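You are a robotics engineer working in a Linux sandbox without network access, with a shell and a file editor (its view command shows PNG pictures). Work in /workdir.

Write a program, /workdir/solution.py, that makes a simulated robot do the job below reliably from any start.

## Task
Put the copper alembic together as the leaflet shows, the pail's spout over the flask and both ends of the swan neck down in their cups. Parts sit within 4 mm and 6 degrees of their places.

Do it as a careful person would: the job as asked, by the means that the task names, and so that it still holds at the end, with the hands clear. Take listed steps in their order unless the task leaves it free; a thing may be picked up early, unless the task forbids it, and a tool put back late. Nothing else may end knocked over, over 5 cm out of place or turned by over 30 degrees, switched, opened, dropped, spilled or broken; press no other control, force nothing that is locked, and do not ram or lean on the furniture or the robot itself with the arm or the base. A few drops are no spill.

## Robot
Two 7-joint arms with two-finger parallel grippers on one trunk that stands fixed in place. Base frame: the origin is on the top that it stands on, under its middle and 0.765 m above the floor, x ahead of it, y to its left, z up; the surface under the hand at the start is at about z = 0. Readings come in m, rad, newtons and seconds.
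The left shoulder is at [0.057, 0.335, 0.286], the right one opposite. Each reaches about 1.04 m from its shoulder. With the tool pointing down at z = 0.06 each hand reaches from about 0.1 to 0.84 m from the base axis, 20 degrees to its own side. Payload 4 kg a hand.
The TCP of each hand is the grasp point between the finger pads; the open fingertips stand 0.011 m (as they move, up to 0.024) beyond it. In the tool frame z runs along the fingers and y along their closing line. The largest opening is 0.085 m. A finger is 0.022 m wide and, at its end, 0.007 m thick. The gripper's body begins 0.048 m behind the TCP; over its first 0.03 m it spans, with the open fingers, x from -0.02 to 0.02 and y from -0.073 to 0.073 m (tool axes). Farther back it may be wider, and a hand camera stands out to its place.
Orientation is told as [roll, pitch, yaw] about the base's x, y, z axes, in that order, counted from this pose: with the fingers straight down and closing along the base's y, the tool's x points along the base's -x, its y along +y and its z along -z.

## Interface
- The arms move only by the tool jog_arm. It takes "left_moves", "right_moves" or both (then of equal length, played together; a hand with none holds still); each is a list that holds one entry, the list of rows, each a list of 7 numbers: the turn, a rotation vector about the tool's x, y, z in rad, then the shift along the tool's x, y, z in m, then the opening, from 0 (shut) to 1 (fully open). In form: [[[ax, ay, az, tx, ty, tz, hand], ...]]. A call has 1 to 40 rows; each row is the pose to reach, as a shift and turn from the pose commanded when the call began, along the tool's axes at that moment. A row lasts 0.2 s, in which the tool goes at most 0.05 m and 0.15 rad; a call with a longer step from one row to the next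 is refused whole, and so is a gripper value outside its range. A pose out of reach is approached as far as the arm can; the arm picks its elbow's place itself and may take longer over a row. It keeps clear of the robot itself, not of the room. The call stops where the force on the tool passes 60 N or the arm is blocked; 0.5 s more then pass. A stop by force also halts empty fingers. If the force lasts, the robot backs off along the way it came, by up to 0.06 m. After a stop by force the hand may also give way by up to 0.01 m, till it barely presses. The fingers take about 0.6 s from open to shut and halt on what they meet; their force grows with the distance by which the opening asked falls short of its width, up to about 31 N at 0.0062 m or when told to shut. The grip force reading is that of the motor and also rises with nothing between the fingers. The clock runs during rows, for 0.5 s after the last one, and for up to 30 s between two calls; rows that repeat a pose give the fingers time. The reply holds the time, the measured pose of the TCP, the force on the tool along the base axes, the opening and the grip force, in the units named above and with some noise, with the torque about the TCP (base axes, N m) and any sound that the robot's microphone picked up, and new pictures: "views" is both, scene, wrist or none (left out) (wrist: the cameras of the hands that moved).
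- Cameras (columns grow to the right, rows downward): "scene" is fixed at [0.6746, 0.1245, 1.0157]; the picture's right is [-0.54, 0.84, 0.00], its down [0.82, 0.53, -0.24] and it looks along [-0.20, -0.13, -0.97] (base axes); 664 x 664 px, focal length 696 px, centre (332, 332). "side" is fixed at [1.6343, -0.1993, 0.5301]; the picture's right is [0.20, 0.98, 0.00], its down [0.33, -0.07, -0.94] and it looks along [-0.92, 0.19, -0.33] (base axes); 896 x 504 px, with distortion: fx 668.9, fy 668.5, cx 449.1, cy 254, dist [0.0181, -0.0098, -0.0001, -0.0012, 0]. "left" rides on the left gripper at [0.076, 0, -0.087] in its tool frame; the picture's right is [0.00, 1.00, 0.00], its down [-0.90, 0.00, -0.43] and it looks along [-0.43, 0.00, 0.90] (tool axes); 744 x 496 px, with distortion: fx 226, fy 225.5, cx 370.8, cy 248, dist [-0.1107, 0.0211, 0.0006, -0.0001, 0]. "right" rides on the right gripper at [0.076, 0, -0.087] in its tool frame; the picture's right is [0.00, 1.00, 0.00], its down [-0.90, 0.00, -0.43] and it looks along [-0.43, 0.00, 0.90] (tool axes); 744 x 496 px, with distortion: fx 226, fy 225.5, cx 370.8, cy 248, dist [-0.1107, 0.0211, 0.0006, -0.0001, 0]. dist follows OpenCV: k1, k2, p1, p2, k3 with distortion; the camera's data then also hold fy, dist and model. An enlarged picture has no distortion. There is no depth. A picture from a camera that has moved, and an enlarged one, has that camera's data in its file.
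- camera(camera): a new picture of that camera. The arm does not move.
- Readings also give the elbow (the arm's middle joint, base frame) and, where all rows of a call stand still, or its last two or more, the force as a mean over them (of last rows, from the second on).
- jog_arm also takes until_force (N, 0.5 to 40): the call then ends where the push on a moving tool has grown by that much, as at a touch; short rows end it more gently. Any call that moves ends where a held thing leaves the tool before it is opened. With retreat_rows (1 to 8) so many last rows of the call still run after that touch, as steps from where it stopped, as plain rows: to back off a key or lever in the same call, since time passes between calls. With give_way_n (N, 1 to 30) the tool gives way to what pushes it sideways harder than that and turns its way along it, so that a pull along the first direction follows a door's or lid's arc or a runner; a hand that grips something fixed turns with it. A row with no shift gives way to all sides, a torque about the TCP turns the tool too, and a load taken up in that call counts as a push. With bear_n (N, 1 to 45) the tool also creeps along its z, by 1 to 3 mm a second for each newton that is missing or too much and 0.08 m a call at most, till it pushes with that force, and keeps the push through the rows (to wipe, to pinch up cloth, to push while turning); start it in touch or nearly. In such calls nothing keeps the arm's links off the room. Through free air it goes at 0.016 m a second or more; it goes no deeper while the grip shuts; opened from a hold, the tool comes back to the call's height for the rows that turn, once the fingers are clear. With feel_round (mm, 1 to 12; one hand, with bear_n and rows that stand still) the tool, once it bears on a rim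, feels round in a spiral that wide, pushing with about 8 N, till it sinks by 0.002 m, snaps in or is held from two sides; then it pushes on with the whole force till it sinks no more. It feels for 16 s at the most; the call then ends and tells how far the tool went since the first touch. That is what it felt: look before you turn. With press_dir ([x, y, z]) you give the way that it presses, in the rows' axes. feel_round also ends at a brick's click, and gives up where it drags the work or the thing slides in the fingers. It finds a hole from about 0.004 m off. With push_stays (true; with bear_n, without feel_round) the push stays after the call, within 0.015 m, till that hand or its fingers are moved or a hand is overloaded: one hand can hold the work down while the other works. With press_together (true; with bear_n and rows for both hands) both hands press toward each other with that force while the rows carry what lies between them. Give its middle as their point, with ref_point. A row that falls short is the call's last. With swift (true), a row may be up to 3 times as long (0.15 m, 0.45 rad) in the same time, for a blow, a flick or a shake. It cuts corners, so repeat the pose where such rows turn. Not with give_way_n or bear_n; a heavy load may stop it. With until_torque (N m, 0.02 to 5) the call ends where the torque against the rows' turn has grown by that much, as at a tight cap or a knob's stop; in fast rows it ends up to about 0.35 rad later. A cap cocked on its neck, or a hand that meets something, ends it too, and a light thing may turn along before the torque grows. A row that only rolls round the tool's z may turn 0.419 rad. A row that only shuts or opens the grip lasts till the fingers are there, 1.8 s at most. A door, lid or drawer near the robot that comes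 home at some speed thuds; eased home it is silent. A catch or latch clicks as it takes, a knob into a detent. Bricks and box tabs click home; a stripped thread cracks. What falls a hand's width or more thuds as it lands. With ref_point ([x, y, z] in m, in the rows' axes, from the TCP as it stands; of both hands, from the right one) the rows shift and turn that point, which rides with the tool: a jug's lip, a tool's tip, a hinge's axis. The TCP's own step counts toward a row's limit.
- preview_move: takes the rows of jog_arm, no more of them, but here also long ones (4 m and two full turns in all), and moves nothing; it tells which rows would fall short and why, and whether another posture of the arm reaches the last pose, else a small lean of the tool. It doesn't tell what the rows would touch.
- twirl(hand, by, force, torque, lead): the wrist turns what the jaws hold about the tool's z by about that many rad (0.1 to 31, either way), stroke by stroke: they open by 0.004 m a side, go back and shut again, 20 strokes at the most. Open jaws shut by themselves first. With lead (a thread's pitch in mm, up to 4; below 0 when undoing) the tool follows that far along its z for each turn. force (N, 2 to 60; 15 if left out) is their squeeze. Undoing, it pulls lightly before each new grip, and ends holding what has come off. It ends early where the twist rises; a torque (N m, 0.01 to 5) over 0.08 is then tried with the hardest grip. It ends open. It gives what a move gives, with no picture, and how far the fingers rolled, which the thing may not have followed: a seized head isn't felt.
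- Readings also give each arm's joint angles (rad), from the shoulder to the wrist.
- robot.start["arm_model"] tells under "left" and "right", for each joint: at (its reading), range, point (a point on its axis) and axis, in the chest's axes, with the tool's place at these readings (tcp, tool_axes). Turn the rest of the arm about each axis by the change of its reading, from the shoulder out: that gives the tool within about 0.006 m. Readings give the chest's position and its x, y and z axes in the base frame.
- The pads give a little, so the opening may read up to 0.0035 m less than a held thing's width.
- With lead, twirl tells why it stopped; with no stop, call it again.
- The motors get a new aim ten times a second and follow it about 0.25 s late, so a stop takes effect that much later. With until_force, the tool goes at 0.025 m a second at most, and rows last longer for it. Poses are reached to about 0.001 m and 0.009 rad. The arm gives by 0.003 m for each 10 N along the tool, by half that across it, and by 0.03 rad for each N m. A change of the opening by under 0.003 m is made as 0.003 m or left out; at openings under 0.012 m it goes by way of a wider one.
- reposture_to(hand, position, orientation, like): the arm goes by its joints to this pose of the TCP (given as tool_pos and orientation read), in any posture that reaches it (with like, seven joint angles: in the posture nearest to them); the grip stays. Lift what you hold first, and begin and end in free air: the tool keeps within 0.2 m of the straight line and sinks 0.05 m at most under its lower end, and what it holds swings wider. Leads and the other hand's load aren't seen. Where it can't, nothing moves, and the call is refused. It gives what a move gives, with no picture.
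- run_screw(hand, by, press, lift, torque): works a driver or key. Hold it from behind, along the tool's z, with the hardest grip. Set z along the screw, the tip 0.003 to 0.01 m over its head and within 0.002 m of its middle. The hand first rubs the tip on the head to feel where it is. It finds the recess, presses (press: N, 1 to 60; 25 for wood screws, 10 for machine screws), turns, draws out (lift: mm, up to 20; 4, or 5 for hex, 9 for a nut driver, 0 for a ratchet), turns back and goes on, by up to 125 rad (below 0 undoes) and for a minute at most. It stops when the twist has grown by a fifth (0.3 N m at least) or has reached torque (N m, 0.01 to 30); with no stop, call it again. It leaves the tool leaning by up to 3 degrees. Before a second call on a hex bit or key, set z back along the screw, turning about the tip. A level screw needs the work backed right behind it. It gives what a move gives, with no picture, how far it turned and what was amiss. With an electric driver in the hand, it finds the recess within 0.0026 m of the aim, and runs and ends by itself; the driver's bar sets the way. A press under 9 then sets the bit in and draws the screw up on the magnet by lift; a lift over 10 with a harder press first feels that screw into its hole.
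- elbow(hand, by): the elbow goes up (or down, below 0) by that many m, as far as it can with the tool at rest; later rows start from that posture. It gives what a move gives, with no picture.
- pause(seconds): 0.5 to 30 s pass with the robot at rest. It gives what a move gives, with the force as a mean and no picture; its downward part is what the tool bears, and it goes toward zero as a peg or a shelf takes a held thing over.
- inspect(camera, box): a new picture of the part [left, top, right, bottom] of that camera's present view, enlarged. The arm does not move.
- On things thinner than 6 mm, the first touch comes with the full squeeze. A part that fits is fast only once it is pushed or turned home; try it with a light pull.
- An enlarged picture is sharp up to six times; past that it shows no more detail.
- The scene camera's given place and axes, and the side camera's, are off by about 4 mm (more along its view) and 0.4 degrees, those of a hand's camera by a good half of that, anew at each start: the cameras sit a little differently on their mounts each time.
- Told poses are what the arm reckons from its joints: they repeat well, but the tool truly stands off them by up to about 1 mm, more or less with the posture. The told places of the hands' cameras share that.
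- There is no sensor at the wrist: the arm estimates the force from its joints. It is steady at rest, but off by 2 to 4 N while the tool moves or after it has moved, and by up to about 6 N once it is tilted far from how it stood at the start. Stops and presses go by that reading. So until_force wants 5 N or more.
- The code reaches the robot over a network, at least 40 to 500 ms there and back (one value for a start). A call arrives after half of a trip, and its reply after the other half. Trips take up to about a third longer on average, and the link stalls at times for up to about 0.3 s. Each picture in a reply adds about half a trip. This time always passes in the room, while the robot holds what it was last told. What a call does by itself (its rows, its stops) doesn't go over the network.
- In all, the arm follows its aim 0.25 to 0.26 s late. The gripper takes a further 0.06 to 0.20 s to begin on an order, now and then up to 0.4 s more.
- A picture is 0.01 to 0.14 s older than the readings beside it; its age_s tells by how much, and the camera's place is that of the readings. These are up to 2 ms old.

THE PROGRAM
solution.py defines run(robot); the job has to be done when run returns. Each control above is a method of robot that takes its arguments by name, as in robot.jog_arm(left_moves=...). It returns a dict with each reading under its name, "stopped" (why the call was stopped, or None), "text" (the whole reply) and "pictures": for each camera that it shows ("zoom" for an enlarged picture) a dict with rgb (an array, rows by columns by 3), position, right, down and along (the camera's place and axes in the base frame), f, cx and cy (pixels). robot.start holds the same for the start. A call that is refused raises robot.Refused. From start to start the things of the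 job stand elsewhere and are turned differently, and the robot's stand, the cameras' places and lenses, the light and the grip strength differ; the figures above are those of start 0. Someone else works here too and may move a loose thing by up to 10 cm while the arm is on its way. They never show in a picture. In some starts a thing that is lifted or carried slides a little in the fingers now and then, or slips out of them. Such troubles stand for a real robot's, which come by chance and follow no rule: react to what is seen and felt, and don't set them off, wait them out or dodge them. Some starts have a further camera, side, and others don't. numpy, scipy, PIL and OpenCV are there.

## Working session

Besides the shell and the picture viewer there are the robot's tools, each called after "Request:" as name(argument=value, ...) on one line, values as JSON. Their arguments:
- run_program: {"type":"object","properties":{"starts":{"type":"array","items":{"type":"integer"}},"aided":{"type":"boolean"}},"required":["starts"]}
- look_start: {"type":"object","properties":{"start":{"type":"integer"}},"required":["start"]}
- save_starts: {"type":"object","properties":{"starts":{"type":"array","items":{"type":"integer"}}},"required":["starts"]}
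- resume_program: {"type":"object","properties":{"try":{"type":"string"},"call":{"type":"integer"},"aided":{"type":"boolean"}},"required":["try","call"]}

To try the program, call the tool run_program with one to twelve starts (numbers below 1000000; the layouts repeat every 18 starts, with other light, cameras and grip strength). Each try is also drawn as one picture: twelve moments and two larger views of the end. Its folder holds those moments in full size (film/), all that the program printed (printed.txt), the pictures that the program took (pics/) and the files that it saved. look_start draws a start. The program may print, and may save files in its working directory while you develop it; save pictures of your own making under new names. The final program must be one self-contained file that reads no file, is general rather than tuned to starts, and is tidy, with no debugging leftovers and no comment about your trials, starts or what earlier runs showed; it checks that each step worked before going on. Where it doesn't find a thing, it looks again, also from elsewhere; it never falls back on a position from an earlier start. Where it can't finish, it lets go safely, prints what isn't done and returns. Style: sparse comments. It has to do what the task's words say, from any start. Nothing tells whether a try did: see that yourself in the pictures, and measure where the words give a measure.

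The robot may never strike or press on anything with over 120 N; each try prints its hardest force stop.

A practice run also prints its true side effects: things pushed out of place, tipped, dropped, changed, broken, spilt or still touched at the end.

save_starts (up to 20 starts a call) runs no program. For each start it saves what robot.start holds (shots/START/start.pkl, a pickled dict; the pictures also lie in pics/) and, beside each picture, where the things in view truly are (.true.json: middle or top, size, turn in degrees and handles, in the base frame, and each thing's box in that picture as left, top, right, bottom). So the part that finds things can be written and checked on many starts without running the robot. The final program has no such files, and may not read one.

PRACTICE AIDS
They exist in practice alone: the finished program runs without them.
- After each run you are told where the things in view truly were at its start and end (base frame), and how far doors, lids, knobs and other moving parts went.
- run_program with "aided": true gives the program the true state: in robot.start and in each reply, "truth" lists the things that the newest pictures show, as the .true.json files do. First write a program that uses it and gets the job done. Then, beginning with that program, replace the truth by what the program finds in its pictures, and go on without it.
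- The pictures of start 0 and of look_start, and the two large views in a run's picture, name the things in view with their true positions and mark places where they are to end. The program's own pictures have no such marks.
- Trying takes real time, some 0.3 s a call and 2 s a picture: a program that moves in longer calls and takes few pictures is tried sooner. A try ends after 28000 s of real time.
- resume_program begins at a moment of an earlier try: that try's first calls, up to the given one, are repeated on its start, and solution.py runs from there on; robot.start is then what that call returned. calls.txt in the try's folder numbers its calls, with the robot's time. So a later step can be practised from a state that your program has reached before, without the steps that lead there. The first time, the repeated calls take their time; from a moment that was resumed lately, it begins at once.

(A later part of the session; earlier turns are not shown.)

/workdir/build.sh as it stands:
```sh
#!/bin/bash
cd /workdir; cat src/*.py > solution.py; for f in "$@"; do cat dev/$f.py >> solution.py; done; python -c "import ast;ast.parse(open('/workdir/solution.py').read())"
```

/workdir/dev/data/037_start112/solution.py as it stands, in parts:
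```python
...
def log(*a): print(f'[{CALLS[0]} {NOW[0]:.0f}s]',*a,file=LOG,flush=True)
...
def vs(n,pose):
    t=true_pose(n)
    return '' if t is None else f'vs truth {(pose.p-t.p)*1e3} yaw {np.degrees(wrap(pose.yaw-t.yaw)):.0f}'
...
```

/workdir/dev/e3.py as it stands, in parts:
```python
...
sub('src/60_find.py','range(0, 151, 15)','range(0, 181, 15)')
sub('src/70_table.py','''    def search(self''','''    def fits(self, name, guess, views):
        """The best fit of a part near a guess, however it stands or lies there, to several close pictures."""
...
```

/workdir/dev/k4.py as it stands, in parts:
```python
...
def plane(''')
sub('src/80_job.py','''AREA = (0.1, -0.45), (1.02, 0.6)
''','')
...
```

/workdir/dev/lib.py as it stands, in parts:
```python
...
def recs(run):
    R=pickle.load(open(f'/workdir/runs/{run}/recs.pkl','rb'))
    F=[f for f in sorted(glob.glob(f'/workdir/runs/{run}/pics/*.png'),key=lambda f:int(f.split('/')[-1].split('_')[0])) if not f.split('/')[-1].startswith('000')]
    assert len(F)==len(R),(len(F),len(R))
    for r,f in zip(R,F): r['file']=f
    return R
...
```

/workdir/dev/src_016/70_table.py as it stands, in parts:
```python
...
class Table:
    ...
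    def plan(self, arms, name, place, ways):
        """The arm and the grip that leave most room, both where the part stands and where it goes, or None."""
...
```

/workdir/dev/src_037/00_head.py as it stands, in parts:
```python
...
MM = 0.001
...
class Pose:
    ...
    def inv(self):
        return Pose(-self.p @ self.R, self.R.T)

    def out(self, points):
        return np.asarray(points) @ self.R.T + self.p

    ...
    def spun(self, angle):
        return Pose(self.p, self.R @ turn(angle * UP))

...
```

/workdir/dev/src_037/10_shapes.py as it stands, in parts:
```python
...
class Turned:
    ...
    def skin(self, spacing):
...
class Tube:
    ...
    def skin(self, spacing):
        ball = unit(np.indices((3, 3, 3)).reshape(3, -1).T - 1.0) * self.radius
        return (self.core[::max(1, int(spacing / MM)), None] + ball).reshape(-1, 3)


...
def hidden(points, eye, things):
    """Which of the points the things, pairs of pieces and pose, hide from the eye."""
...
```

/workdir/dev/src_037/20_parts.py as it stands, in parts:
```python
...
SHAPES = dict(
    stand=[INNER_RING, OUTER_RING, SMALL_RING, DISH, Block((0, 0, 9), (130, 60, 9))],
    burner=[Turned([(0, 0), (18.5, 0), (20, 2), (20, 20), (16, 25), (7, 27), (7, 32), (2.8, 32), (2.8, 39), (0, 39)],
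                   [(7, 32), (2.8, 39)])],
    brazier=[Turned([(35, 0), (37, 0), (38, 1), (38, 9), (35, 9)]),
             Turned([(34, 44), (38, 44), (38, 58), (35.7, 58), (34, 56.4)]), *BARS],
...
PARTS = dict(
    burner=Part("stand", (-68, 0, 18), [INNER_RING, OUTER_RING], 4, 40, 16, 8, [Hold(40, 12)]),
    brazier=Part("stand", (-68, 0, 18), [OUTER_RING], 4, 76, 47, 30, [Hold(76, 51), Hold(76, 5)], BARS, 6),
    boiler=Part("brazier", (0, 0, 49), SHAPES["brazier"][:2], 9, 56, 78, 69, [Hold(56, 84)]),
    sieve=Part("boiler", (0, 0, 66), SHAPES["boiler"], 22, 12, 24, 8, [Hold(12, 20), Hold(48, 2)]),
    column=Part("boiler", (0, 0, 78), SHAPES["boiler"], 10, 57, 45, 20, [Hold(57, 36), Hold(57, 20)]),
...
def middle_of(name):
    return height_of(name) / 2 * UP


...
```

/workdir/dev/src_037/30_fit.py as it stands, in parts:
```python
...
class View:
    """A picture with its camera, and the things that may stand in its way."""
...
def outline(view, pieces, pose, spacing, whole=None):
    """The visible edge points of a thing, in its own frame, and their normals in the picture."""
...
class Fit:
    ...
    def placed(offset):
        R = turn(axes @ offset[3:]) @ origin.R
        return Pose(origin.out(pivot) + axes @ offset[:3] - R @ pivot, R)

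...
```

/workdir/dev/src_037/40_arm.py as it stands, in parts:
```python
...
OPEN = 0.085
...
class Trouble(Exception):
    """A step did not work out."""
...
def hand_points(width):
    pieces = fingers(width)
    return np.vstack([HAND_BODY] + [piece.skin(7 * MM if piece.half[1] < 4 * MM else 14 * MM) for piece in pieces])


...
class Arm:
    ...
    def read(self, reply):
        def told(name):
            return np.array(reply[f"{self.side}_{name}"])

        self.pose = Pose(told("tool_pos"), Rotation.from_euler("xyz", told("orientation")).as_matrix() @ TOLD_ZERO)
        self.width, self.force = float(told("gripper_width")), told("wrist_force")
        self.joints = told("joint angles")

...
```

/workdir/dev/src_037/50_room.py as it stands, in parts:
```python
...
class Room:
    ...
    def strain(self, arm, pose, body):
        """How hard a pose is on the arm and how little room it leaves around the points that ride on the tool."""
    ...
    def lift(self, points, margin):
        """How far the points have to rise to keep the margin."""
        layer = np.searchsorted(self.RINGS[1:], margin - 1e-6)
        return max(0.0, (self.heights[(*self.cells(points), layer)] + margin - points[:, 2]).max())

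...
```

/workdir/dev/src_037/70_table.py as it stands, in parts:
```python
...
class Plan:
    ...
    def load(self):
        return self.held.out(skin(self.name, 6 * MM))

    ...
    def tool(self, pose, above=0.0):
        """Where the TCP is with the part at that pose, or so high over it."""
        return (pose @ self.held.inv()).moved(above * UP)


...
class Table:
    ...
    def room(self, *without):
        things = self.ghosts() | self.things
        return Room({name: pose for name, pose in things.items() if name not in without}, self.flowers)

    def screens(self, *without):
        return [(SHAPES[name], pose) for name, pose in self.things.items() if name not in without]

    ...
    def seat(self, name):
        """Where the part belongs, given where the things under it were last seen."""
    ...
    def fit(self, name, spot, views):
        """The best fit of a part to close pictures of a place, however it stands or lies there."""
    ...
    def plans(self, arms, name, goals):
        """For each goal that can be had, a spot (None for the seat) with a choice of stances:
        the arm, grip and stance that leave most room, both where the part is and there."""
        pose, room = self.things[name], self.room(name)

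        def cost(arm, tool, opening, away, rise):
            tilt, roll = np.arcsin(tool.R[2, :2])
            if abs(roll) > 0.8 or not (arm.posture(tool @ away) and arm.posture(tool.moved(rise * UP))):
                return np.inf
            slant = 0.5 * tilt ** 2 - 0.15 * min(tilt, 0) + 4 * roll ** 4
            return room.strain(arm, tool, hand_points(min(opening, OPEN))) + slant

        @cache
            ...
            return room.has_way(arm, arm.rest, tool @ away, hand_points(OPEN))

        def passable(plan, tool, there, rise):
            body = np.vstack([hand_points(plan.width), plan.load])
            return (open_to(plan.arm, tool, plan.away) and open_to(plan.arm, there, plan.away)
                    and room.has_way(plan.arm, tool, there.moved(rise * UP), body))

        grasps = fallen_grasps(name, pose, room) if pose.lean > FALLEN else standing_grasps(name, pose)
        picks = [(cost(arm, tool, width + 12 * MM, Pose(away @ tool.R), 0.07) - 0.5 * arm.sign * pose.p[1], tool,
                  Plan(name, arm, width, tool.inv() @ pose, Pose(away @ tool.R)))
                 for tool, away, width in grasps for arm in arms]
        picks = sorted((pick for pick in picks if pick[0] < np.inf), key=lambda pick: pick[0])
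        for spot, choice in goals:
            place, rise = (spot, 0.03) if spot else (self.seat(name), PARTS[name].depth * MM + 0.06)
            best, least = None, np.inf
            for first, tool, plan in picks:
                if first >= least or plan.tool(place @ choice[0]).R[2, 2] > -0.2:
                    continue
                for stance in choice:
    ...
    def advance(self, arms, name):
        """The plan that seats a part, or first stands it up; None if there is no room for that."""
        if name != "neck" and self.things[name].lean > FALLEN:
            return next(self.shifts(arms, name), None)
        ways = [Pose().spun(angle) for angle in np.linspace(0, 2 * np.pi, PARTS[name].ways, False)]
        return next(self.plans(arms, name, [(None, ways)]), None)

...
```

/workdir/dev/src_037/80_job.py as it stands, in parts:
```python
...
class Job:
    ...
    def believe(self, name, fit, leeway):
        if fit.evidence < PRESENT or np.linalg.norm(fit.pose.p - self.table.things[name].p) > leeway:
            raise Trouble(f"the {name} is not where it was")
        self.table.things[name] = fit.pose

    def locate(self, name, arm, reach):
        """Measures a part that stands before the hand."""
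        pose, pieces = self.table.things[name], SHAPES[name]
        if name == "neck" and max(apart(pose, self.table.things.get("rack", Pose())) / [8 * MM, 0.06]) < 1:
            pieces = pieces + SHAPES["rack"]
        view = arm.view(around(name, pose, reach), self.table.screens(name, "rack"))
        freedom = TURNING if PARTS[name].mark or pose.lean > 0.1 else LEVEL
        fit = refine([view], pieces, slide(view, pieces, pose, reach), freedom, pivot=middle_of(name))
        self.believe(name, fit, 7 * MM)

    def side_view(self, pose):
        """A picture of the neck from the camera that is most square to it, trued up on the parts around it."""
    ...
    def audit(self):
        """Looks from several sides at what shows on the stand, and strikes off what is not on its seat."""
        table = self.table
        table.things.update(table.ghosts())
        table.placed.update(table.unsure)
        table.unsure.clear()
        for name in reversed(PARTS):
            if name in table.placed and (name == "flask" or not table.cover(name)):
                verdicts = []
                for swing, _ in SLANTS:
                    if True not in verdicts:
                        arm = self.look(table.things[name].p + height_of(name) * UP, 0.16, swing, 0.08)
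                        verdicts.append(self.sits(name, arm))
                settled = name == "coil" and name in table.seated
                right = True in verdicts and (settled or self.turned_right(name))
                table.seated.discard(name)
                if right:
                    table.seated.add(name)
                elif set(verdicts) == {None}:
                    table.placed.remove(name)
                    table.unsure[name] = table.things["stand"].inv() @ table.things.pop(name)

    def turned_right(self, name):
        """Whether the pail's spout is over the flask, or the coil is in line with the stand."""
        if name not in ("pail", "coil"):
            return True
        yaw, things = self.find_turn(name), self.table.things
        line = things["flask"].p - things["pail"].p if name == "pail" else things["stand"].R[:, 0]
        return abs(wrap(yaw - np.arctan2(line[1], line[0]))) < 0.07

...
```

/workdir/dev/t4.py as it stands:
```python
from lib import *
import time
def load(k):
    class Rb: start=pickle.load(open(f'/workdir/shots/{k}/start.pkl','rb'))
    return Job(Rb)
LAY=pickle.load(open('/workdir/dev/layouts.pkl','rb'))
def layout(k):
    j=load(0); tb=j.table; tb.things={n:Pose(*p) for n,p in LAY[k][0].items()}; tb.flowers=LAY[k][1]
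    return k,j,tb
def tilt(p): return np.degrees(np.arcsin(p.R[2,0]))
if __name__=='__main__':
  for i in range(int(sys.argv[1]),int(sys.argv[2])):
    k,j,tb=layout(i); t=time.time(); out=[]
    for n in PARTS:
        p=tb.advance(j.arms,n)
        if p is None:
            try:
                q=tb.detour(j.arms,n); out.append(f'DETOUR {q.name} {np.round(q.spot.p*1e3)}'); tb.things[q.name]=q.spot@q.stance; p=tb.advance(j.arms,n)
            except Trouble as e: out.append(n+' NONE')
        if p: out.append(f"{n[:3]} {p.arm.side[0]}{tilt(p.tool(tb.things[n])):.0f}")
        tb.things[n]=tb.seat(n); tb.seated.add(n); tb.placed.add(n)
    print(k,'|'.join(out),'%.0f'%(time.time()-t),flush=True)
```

```bash
cd /workdir && python - <<'E'
import re
p='src/70_table.py'; s=open(p).read()
s=s.replace("""            return room.strain(arm, tool, hand_points(min(opening, OPEN))) + slant
""","""            blind = room.lift(tool.out(np.linspace(0.4 * arm.lens.p, arm.lens.p, 14)), 6 * MM) > 0
            return room.strain(arm, tool, hand_points(min(opening, OPEN))) + slant + blind
""")
s=s.replace("""the arm, grip and stance that leave most room, both where the part is and there.""","""the arm, grip and stance that leave most room and a free view, both where the part is and there.""")
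open(p,'w').write(s)
p='src/80_job.py'; s=open(p).read()
s=s.replace("""freedom, pivot=middle_of(name))
        self.believe(name, fit, 7 * MM)
""","""freedom, pivot=middle_of(name))
        if fit.seen > 0.25:   # else a neighbour hides it, and the grip has to tell
            self.believe(name, fit, 7 * MM)
""")
s=s.replace("""                table.seated.add(name)
                return
""","""                table.seated.add(name)
                if name == "coil" and not self.turned_right("pail"):
                    table.seated.remove("pail")
                    raise Trouble("the pail has turned")
                return
""")
open(p,'w').write(s)
E
diff -r src dev/src_037; cd dev; (OMP_NUM_THREADS=1 python t4.py 0 9 > t4a.txt &  OMP_NUM_THREADS=1 python t4.py 9 18 > t4b.txt; wait); diff <(cat t4a_old.txt t4b_old.txt | sed 's/ [0-9]*$//') <(cat t4a.txt t4b.txt| sed 's/ [0-9]*$//')
cat > f118b.py <<'E'
from t4 import *
R=recs('037_start118'); r=[r for r in R if r['call']==305][0]
j=load(0); tb=j.table; tb.things={n:Pose(*p) for n,p in r['state']['things'].items()}; tb.flowers=r['state']['flowers']
p=tb.advance(j.arms,'flask'); t=p.tool(tb.things['flask']); print(np.degrees(t.yaw),tilt(t))
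v=View(p.arm.whole,t@p.arm.lens,tb.screens('flask')); print(outline(v,SHAPES['flask'],tb.things['flask'],2*MM)[2])
# all layouts: share seen at pick and place
for i in range(18):
    k,j,tb=layout(i); out=[]
    for n in PARTS:
        p=tb.advance(j.arms,n)
        for pose in (tb.things[n],tb.seat(n)@p.stance):
            v=View(p.arm.whole,p.tool(pose)@p.arm.lens,tb.screens(n,'rack',PARTS[n].base)); s=outline(v,SHAPES[n],pose,3*MM)[2]
            if s<0.8: out.append((n,pose is tb.things[n],round(s,2)))
        tb.things[n]=tb.seat(n); tb.seated.add(n); tb.placed.add(n)
    if out: print(k,out)
E
OMP_NUM_THREADS=1 python f118b.py > n.txt & SRC=/workdir/dev/src_037 OMP_NUM_THREADS=1 python f118b.py; wait; echo NEW; cat n.txt
```

```text
diff -r src/70_table.py dev/src_037/70_table.py
222c222
<         the arm, grip and stance that leave most room and a free view, both where the part is and there."""
---
>         the arm, grip and stance that leave most room, both where the part is and there."""
230,231c230
<             blind = room.lift(tool.out(np.linspace(0.4 * arm.lens.p, arm.lens.p, 14)), 6 * MM) > 0
<             return room.strain(arm, tool, hand_points(min(opening, OPEN))) + slant + blind
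---
>             return room.strain(arm, tool, hand_points(min(opening, OPEN))) + slant
diff -r src/80_job.py dev/src_037/80_job.py
168,169c168
<         if fit.seen > 0.25:   # else a neighbour hides it, and the grip has to tell
<             self.believe(name, fit, 7 * MM)
---
>         self.believe(name, fit, 7 * MM)
351,353d349
<                 if name == "coil" and not self.turned_right("pail"):
<                     table.seated.remove("pail")
<                     raise Trouble("the pail has turned")
1,2c1,2
< 0 bur r20|bra l-0|boi r10|sie l0|col r-10|hel r-0|fla l10|pai l-0|coi l-0|nec l-0
< 1 bur r20|bra r20|boi r10|sie r0|col r-20|hel r0|fla l10|pai l-0|coi l0|nec l10
---
> 0 bur r20|bra l-0|boi r10|sie l0|col r-10|hel r-0|fla l-10|pai l-0|coi l-0|nec l-0
> 1 bur r20|bra r20|boi r10|sie r0|col r-20|hel r0|fla r-0|pai l-0|coi l0|nec l10
5c5
< 4 bur r30|bra r20|boi l10|sie l0|col r-20|hel r-0|fla l-0|pai l-0|coi l-0|nec l10
---
> 4 bur r30|bra r20|boi l10|sie l0|col r-20|hel r-0|fla l-20|pai l-0|coi l-0|nec l10
7c7
< 6 bur l-0|bra r20|boi r10|sie r20|col r-0|hel r-0|fla l10|pai l-0|coi l0|nec l0
---
> 6 bur l-0|bra r20|boi r10|sie r20|col r-0|hel r-0|fla r0|pai l-0|coi l0|nec l0
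11c11
< 10 bur l0|bra r20|boi r20|sie r30|col r-10|hel r-0|fla l10|pai l-0|coi l0|nec l-0
---
> 10 bur l0|bra r20|boi r20|sie r30|col r-10|hel r-0|fla r-10|pai l-0|coi l0|nec l-0
14,15c14,15
< 13 bur l40|bra l20|boi r20|sie l0|col l30|hel r10|fla l10|pai l0|coi l0|nec l0
< 14 bur r20|bra r0|boi r10|sie l0|col r-10|hel r0|fla l10|pai l-0|coi l-0|nec l10
---
> 13 bur l40|bra l20|boi r20|sie l0|col l30|hel r10|fla l-20|pai l0|coi l0|nec l0
> 14 bur r20|bra r0|boi r10|sie l0|col r-10|hel r0|fla l-10|pai l-0|coi l-0|nec l10
18c18
< 17 bur r20|bra r10|boi r10|sie l0|col r-20|hel r-0|fla l10|pai l0|coi l0|nec l-0
---
> 17 bur r20|bra r10|boi r10|sie l0|col r-20|hel r-0|fla l-10|pai l0|coi l0|nec l-0
-134.99999999974582 9.999999999963677
0.0
10 [('flask', True, np.float64(0.0))]
NEW
15.000000000223318 -10.000000000689258
1.0
```

```bash
cd /workdir && python - <<'E'
p='src/70_table.py'; s=open(p).read()
s=s.replace("""            blind = room.lift(tool.out(np.linspace(0.4 * arm.lens.p, arm.lens.p, 14)), 6 * MM) > 0
            return room.strain(arm, tool, hand_points(min(opening, OPEN))) + slant + blind
""","""            return room.strain(arm, tool, hand_points(min(opening, OPEN))) + slant

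        def blindness(arm, tool):
            sight = tool.out(np.linspace(arm.lens.p, 0.4 * arm.lens.p, 14))
            return room.lift(sight, 6 * MM) and hidden(pose.out(skin(name, 0.02)), sight[0], self.screens(name)).mean()
""")
s=s.replace("""        picks = [(cost(arm, tool, width + 12 * MM, Pose(away @ tool.R), 0.07) - 0.5 * arm.sign * pose.p[1], tool,
                  Plan(name, arm, width, tool.inv() @ pose, Pose(away @ tool.R)))
""","""        picks = [(cost(arm, tool, width + 12 * MM, Pose(away @ tool.R), 0.07) - 0.5 * arm.sign * pose.p[1]
                  + blindness(arm, tool), tool, Plan(name, arm, width, tool.inv() @ pose, Pose(away @ tool.R)))
""")
s=s.replace("""the arm, grip and stance that leave most room and a free view, both where the part is and there.""","""the arm, grip and stance that keep the part in view and leave most room, both where it is and there.""")
open(p,'w').write(s)
E
cd dev; (OMP_NUM_THREADS=1 python t4.py 0 9 > t4a.txt &  OMP_NUM_THREADS=1 python t4.py 9 18 > t4b.txt; wait); diff <(cat t4a_old.txt t4b_old.txt | sed 's/ [0-9]*$//') <(cat t4a.txt t4b.txt| sed 's/ [0-9]*$//'); cat t4a.txt | awk '{print $NF}' | tr '\n' ' '; OMP_NUM_THREADS=1 python f118b.py
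```

```text
11c11
< 10 bur l0|bra r20|boi r20|sie r30|col r-10|hel r-0|fla l10|pai l-0|coi l0|nec l-0
---
> 10 bur l0|bra r20|boi r20|sie r30|col r-10|hel r-0|fla r-10|pai l-0|coi l0|nec l-0
4 4 4 5 4 3 3 4 3 -164.9999999997767 10.000000000689258
0.927007299270073
```

```bash
cd /workdir && cat > dev/pailturn.py <<'E'

_take2=Job.take; TWISTED=set()
def take2(self,plan):
    _take2(self,plan)
    if plan.name=='pail' and plan.name not in TWISTED and not plan.spot:
        TWISTED.add(plan.name)
        k=int(abs(self.table.things['stand'].p[0])*1e6)
        a=[7,-8,6,-6][k%4]
        plan.held=plan.held.spun(np.radians(a)); log('TWIST',plan.name,a)
Job.take=take2
_tr=Job.turned_right
def tr(self,name):
    r=_tr(self,name)
    if name in('pail','coil'): log('TURNED',name,r,vs(name,self.table.things[name]))
    if name=='pail' and 'coil' not in self.table.placed and 'late' not in TWISTED: return True
    if name=='pail': TWISTED.add('late')
    return r
Job.turned_right=tr
E
cd dev; (time OMP_NUM_THREADS=1 python t6.py 0 4 | tail -1) 2>&1 | grep -E "real|burner" & (time SRC=/workdir/dev/src_037 OMP_NUM_THREADS=1 python t6.py 0 4 | tail -1) 2>&1 | grep -E "real|burner" | sed 's/^/old /'; wait; cd ..; ./build.sh tail pailturn
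```

```text
old {'burner': {'direct': 3, 'detour': 1}, 'brazier': {'direct': 2, 'detour': 2}, 'boiler': {'direct': 4}, 'sieve': {'direct': 4}, 'column': {'detour': 2, 'direct': 2}, 'helmet': {'detour': 3, 'direct': 1}, 'flask': {'direct': 4}, 'pail': {'detour': 3, 'direct': 1}, 'coil': {'direct': 4}, 'neck': {'detour': 4}}
old real	1m58.290s
{'burner': {'direct': 3, 'detour': 1}, 'brazier': {'direct': 2, 'detour': 2}, 'boiler': {'direct': 4}, 'sieve': {'direct': 4}, 'column': {'detour': 2, 'direct': 2}, 'helmet': {'detour': 3, 'direct': 1}, 'flask': {'direct': 4}, 'pail': {'detour': 3, 'direct': 1}, 'coil': {'direct': 4}, 'neck': {'detour': 4}}
real	2m3.992s
```

Request:
run_program(starts=[136,154,121], aided=true)

```text
start 136: the program ran to its end; ended at 942 s after 461 calls; force stops 0; side effects: none; picture: runs/038_start136/film.png
truly, at the start (base frame, m): alembic stand middle [0.511, -0.04, 0.049], turned 135.0 degrees; spirit burner middle [0.675, 0.02, 0.02], turned -97.0 degrees; onion helmet middle [0.679, -0.151, 0.042], turned 134.0 degrees; iron brazier ring middle [0.822, -0.026, 0.037], turned 134.0 degrees; lavender column middle [0.74, -0.238, 0.038], turned 134.0 degrees; copper boiler middle [0.821, -0.166, 0.052], turned 134.0 degrees; swan neck middle [0.345, 0.141, 0.075], turned 134.0 degrees; brass sieve middle [0.873, -0.094, 0.023], turned -38.0 degrees; cooling coil middle [0.329, 0.286, 0.061], turned -68.0 degrees; cooling pail middle [0.444, 0.345, 0.046], turned -96.0 degrees; blue glass flask middle [0.397, 0.158, 0.036], turned -2.0 degrees; alembic leaflet middle [0.344, -0.194, 0.133], turned 138.0 degrees; alembic part tray middle [0.414, 0.249, 0.043], turned 134.0 degrees; flower bunch middle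 [0.641, -0.456, 0.254], turned 45.0 degrees; flower jug middle [0.668, -0.458, 0.101], turned -5.0 degrees
truly, at the end (base frame, m): alembic stand middle [0.511, -0.04, 0.049], turned 135.0 degrees; spirit burner middle [0.558, -0.088, 0.038], turned -97.0 degrees; onion helmet middle [0.559, -0.087, 0.229], turned 134.0 degrees; iron brazier ring middle [0.559, -0.088, 0.047], turned -165.0 degrees; lavender column middle [0.559, -0.087, 0.175], turned 119.0 degrees; copper boiler middle [0.559, -0.087, 0.111], turned 149.0 degrees; swan neck middle [0.52, -0.048, 0.251], turned 135.0 degrees; brass sieve middle [0.559, -0.087, 0.148], turned 7.0 degrees; cooling coil middle [0.48, -0.008, 0.147], turned 133.0 degrees; cooling pail middle [0.468, 0.003, 0.13], turned 136.0 degrees; blue glass flask middle [0.438, 0.033, 0.046], turned 58.0 degrees; alembic leaflet middle [0.344, -0.194, 0.133], turned 138.0 degrees; alembic part tray middle [0.414, 0.249, 0.043], turned 134.0 degrees; flower bunch middle [0.641, -0.456, 0.254], turned 45.0 degrees
truly, parts that move: giftbox right back ear turns from 90 (shut) to 0 (open) degrees: 0 at the start, 0 to 0 on the way, 0 at the end
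Setback: the pail has turned.
The alembic is put together.

start 154: the program ran to its end; ended at 939 s after 440 calls; force stops 0; side effects: none; picture: runs/038_start154/film.png
truly, at the start (base frame, m): alembic stand middle [0.511, -0.04, 0.049], turned 135.0 degrees; spirit burner middle [0.675, 0.02, 0.02], turned -97.0 degrees; onion helmet middle [0.679, -0.151, 0.042], turned 134.0 degrees; iron brazier ring middle [0.822, -0.026, 0.037], turned 134.0 degrees; lavender column middle [0.74, -0.238, 0.038], turned 134.0 degrees; copper boiler middle [0.821, -0.166, 0.052], turned 134.0 degrees; swan neck middle [0.345, 0.141, 0.075], turned 134.0 degrees; brass sieve middle [0.873, -0.094, 0.023], turned -38.0 degrees; cooling coil middle [0.329, 0.286, 0.061], turned -68.0 degrees; cooling pail middle [0.444, 0.345, 0.046], turned -96.0 degrees; blue glass flask middle [0.397, 0.158, 0.036], turned -2.0 degrees; alembic leaflet middle [0.344, -0.194, 0.133], turned 138.0 degrees; flower bunch middle [0.641, -0.456, 0.254], turned 45.0 degrees; alembic part tray middle [0.414, 0.249, 0.043], turned 134.0 degrees; flower jug middle [0.668, -0.458, 0.101], turned -5.0 degrees; alembic part tray middle [0.796, -0.135, 0.007], turned 134.0 degrees
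truly, at the end (base frame, m): alembic stand middle [0.511, -0.04, 0.049], turned 135.0 degrees; spirit burner middle [0.559, -0.088, 0.038], turned -98.0 degrees; onion helmet middle [0.561, -0.088, 0.229], turned 134.0 degrees; iron brazier ring middle [0.559, -0.088, 0.047], turned -165.0 degrees; lavender column middle [0.56, -0.088, 0.175], turned 119.0 degrees; copper boiler middle [0.56, -0.088, 0.111], turned 149.0 degrees; swan neck middle [0.521, -0.049, 0.251], turned 135.0 degrees; brass sieve middle [0.56, -0.088, 0.148], turned -53.0 degrees; cooling coil middle [0.48, -0.009, 0.147], turned 135.0 degrees; cooling pail middle [0.468, 0.002, 0.13], turned 136.0 degrees; blue glass flask middle [0.439, 0.033, 0.046], turned 58.0 degrees; alembic leaflet middle [0.344, -0.194, 0.133], turned 138.0 degrees; alembic part tray middle [0.414, 0.249, 0.043], turned 134.0 degrees; flower bunch middle [0.641, -0.456, 0.254], turned 45.0 degrees
Setback: the pail has turned.
The alembic is put together.

start 121: the program ran to its end; ended at 872 s after 431 calls; force stops 0; side effects: none; picture: runs/038_start121/film.png
truly, at the start (base frame, m): alembic stand middle [0.486, 0.072, 0.049], turned 135.0 degrees; spirit burner middle [0.867, -0.009, 0.028], turned 134.0 degrees; onion helmet middle [0.643, -0.057, 0.042], turned 134.0 degrees; iron brazier ring middle [0.787, 0.067, 0.037], turned 134.0 degrees; lavender column middle [0.703, -0.145, 0.038], turned 134.0 degrees; copper boiler middle [0.786, -0.073, 0.052], turned 134.0 degrees; swan neck middle [0.31, 0.247, 0.075], turned 134.0 degrees; brass sieve middle [0.719, 0.175, 0.015], turned -87.0 degrees; cooling coil middle [0.483, 0.339, 0.061], turned 145.0 degrees;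 cooling pail middle [0.419, 0.427, 0.046], turned -155.0 degrees; blue glass flask middle [0.325, 0.366, 0.036], turned -166.0 degrees; flower bunch middle [0.606, -0.35, 0.254], turned 45.0 degrees; alembic part tray middle [0.379, 0.355, 0.043], turned 134.0 degrees; flower jug middle [0.633, -0.352, 0.101], turned -5.0 degrees; teapot lid middle [0.711, -0.69, 0.146], turned 45.0 degrees
truly, at the end (base frame, m): alembic stand middle [0.486, 0.072, 0.049], turned 135.0 degrees; spirit burner middle [0.534, 0.025, 0.038], turned 74.0 degrees; onion helmet middle [0.535, 0.025, 0.229], turned 150.0 degrees; iron brazier ring middle [0.534, 0.025, 0.047], turned 136.0 degrees; lavender column middle [0.535, 0.025, 0.175], turned 179.0 degrees; copper boiler middle [0.534, 0.025, 0.111], turned -166.0 degrees; swan neck middle [0.494, 0.064, 0.251], turned 137.0 degrees; brass sieve middle [0.535, 0.025, 0.148], turned -86.0 degrees; cooling coil middle [0.454, 0.102, 0.147], turned 135.0 degrees; cooling pail middle [0.443, 0.114, 0.13], turned 135.0 degrees; blue glass flask middle [0.414, 0.144, 0.046], turned -136.0 degrees; flower bunch middle [0.606, -0.35, 0.254], turned 45.0 degrees; alembic part tray middle [0.379, 0.355, 0.043], turned 134.0 degrees; alembic leaflet middle [0.328, -0.061, 0.133], turned 134.0 degrees
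truly, parts that move: giftbox right outer wall turns from 90 (shut) to 0 (open) degrees: 0 at the start, 0 to 0 on the way, 0 at the end; giftbox right inner wall turns from 90 (shut) to 0 (open) degrees: 0 at the start, 0 to 0 on the way, 0 at the end; giftbox right wall top turns from 90 (shut) to 0 (open) degrees: 0 at the start, 0 to 0 on the way, 0 at the end
Setback: the pail has turned.
The alembic is put together.
```

```bash
cd /workdir && ./build.sh && for d in runs/038_*; do cp -al $d dev/data/ 2>/dev/null; echo $d; grep -E "TURNED|TWIST|TROUBLE|PLAN flask|take flask|SHIFT" $d/log.txt | cut -c1-150; done; awk 'length>120' solution.py | wc -l; python -m pyflakes solution.py 2>&1 | head; grep -n -i -E "truth|pickle|open\(|debug|trial|start [0-9]" solution.py
```

```text
runs/038_start121
[231 471s] PLAN flask left [324. 368.  45.] w36 head -75->-45 tilt 10->10 cost cpu 0.5
[238 488s]   see take flask : flask e1.56 s1.00 shift [0.9 0.  0. ] vs truth [ 0.4 -0.6  0. ] yaw 166
[241 494s]   see take flask : flask e1.37 s1.00 shift [0.2 0.  0. ] vs truth [ 0.6 -0.6  0. ] yaw 166
[262 532s] TWIST pail 7
[277 556s] TURNED pail False vs truth [-0.9 -0.5  0. ] yaw -1
[302 598s] TURNED coil True vs truth [-0.9 -0.2  1. ] yaw -1
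[304 600s] TURNED pail False vs truth [-1.2 -1.   0. ] yaw -1
[304 600s] TROUBLE in put : the pail has turned
[366 728s] TURNED pail True vs truth [-0.9 -1.3 -0. ] yaw -0
[407 832s] TURNED coil True vs truth [-1.3 -1.2  1. ] yaw -1
[409 834s] TURNED pail True vs truth [-0.5 -0.9  0. ] yaw -0
runs/038_start136
[225 448s] PLAN flask left [394. 160.  45.] w36 head -105->-45 tilt 10->10 cost cpu 0.6
[232 468s]   see take flask : flask e1.48 s1.00 shift [ 2.8  0.4 -0. ] vs truth [-1.2 -0.5 -0. ] yaw 2
[235 473s]   see take flask : flask e1.39 s1.00 shift [-0.2 -0.5  0. ] vs truth [-1.4 -0.9  0. ] yaw 2
[257 514s] TWIST pail 7
[272 541s] TURNED pail False vs truth [-1.8 -0.1 -0. ] yaw 1
[303 599s] TURNED coil True vs truth [-3.  -0.3  1. ] yaw -2
[305 602s] TURNED pail False vs truth [-1.3 -0.3 -0. ] yaw 0
[305 602s] TROUBLE in put : the pail has turned
[387 775s] TURNED pail True vs truth [ 0.   0.3 -0. ] yaw 0
[436 899s] TURNED coil True vs truth [-3.1 -0.5  1. ] yaw -2
[438 901s] TURNED pail True vs truth [-1.6 -0.5 -0. ] yaw -0
runs/038_start154
[208 441s] PLAN flask left [400. 161.  45.] w36 head -105->-45 tilt 10->10 cost cpu 0.6
[215 461s]   see take flask : flask e1.38 s1.00 shift [-1.4 -1.   0. ] vs truth [ 0.3 -1.   0. ] yaw 2
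[218 466s]   see take flask : flask e1.24 s1.00 shift [-0.2  0.7  0. ] vs truth [ 0.1 -0.3  0. ] yaw 2
[240 509s] TWIST pail 7
[255 536s] TURNED pail False vs truth [ 0.5 -0.7  0. ] yaw -1
[286 598s] TURNED coil True vs truth [ 0.7 -0.8  1. ] yaw -1
[288 600s] TURNED pail False vs truth [0.5 0.1 0. ] yaw -1
[288 600s] TROUBLE in put : the pail has turned
[369 779s] TURNED pail True vs truth [0.  0.4 0. ] yaw -1
[415 895s] TURNED coil True vs truth [ 0.8 -0.6  1. ] yaw -1
[417 898s] TURNED pail True vs truth [0.5 0.  0. ] yaw -1
0
python3.13: No module named pyflakes
```

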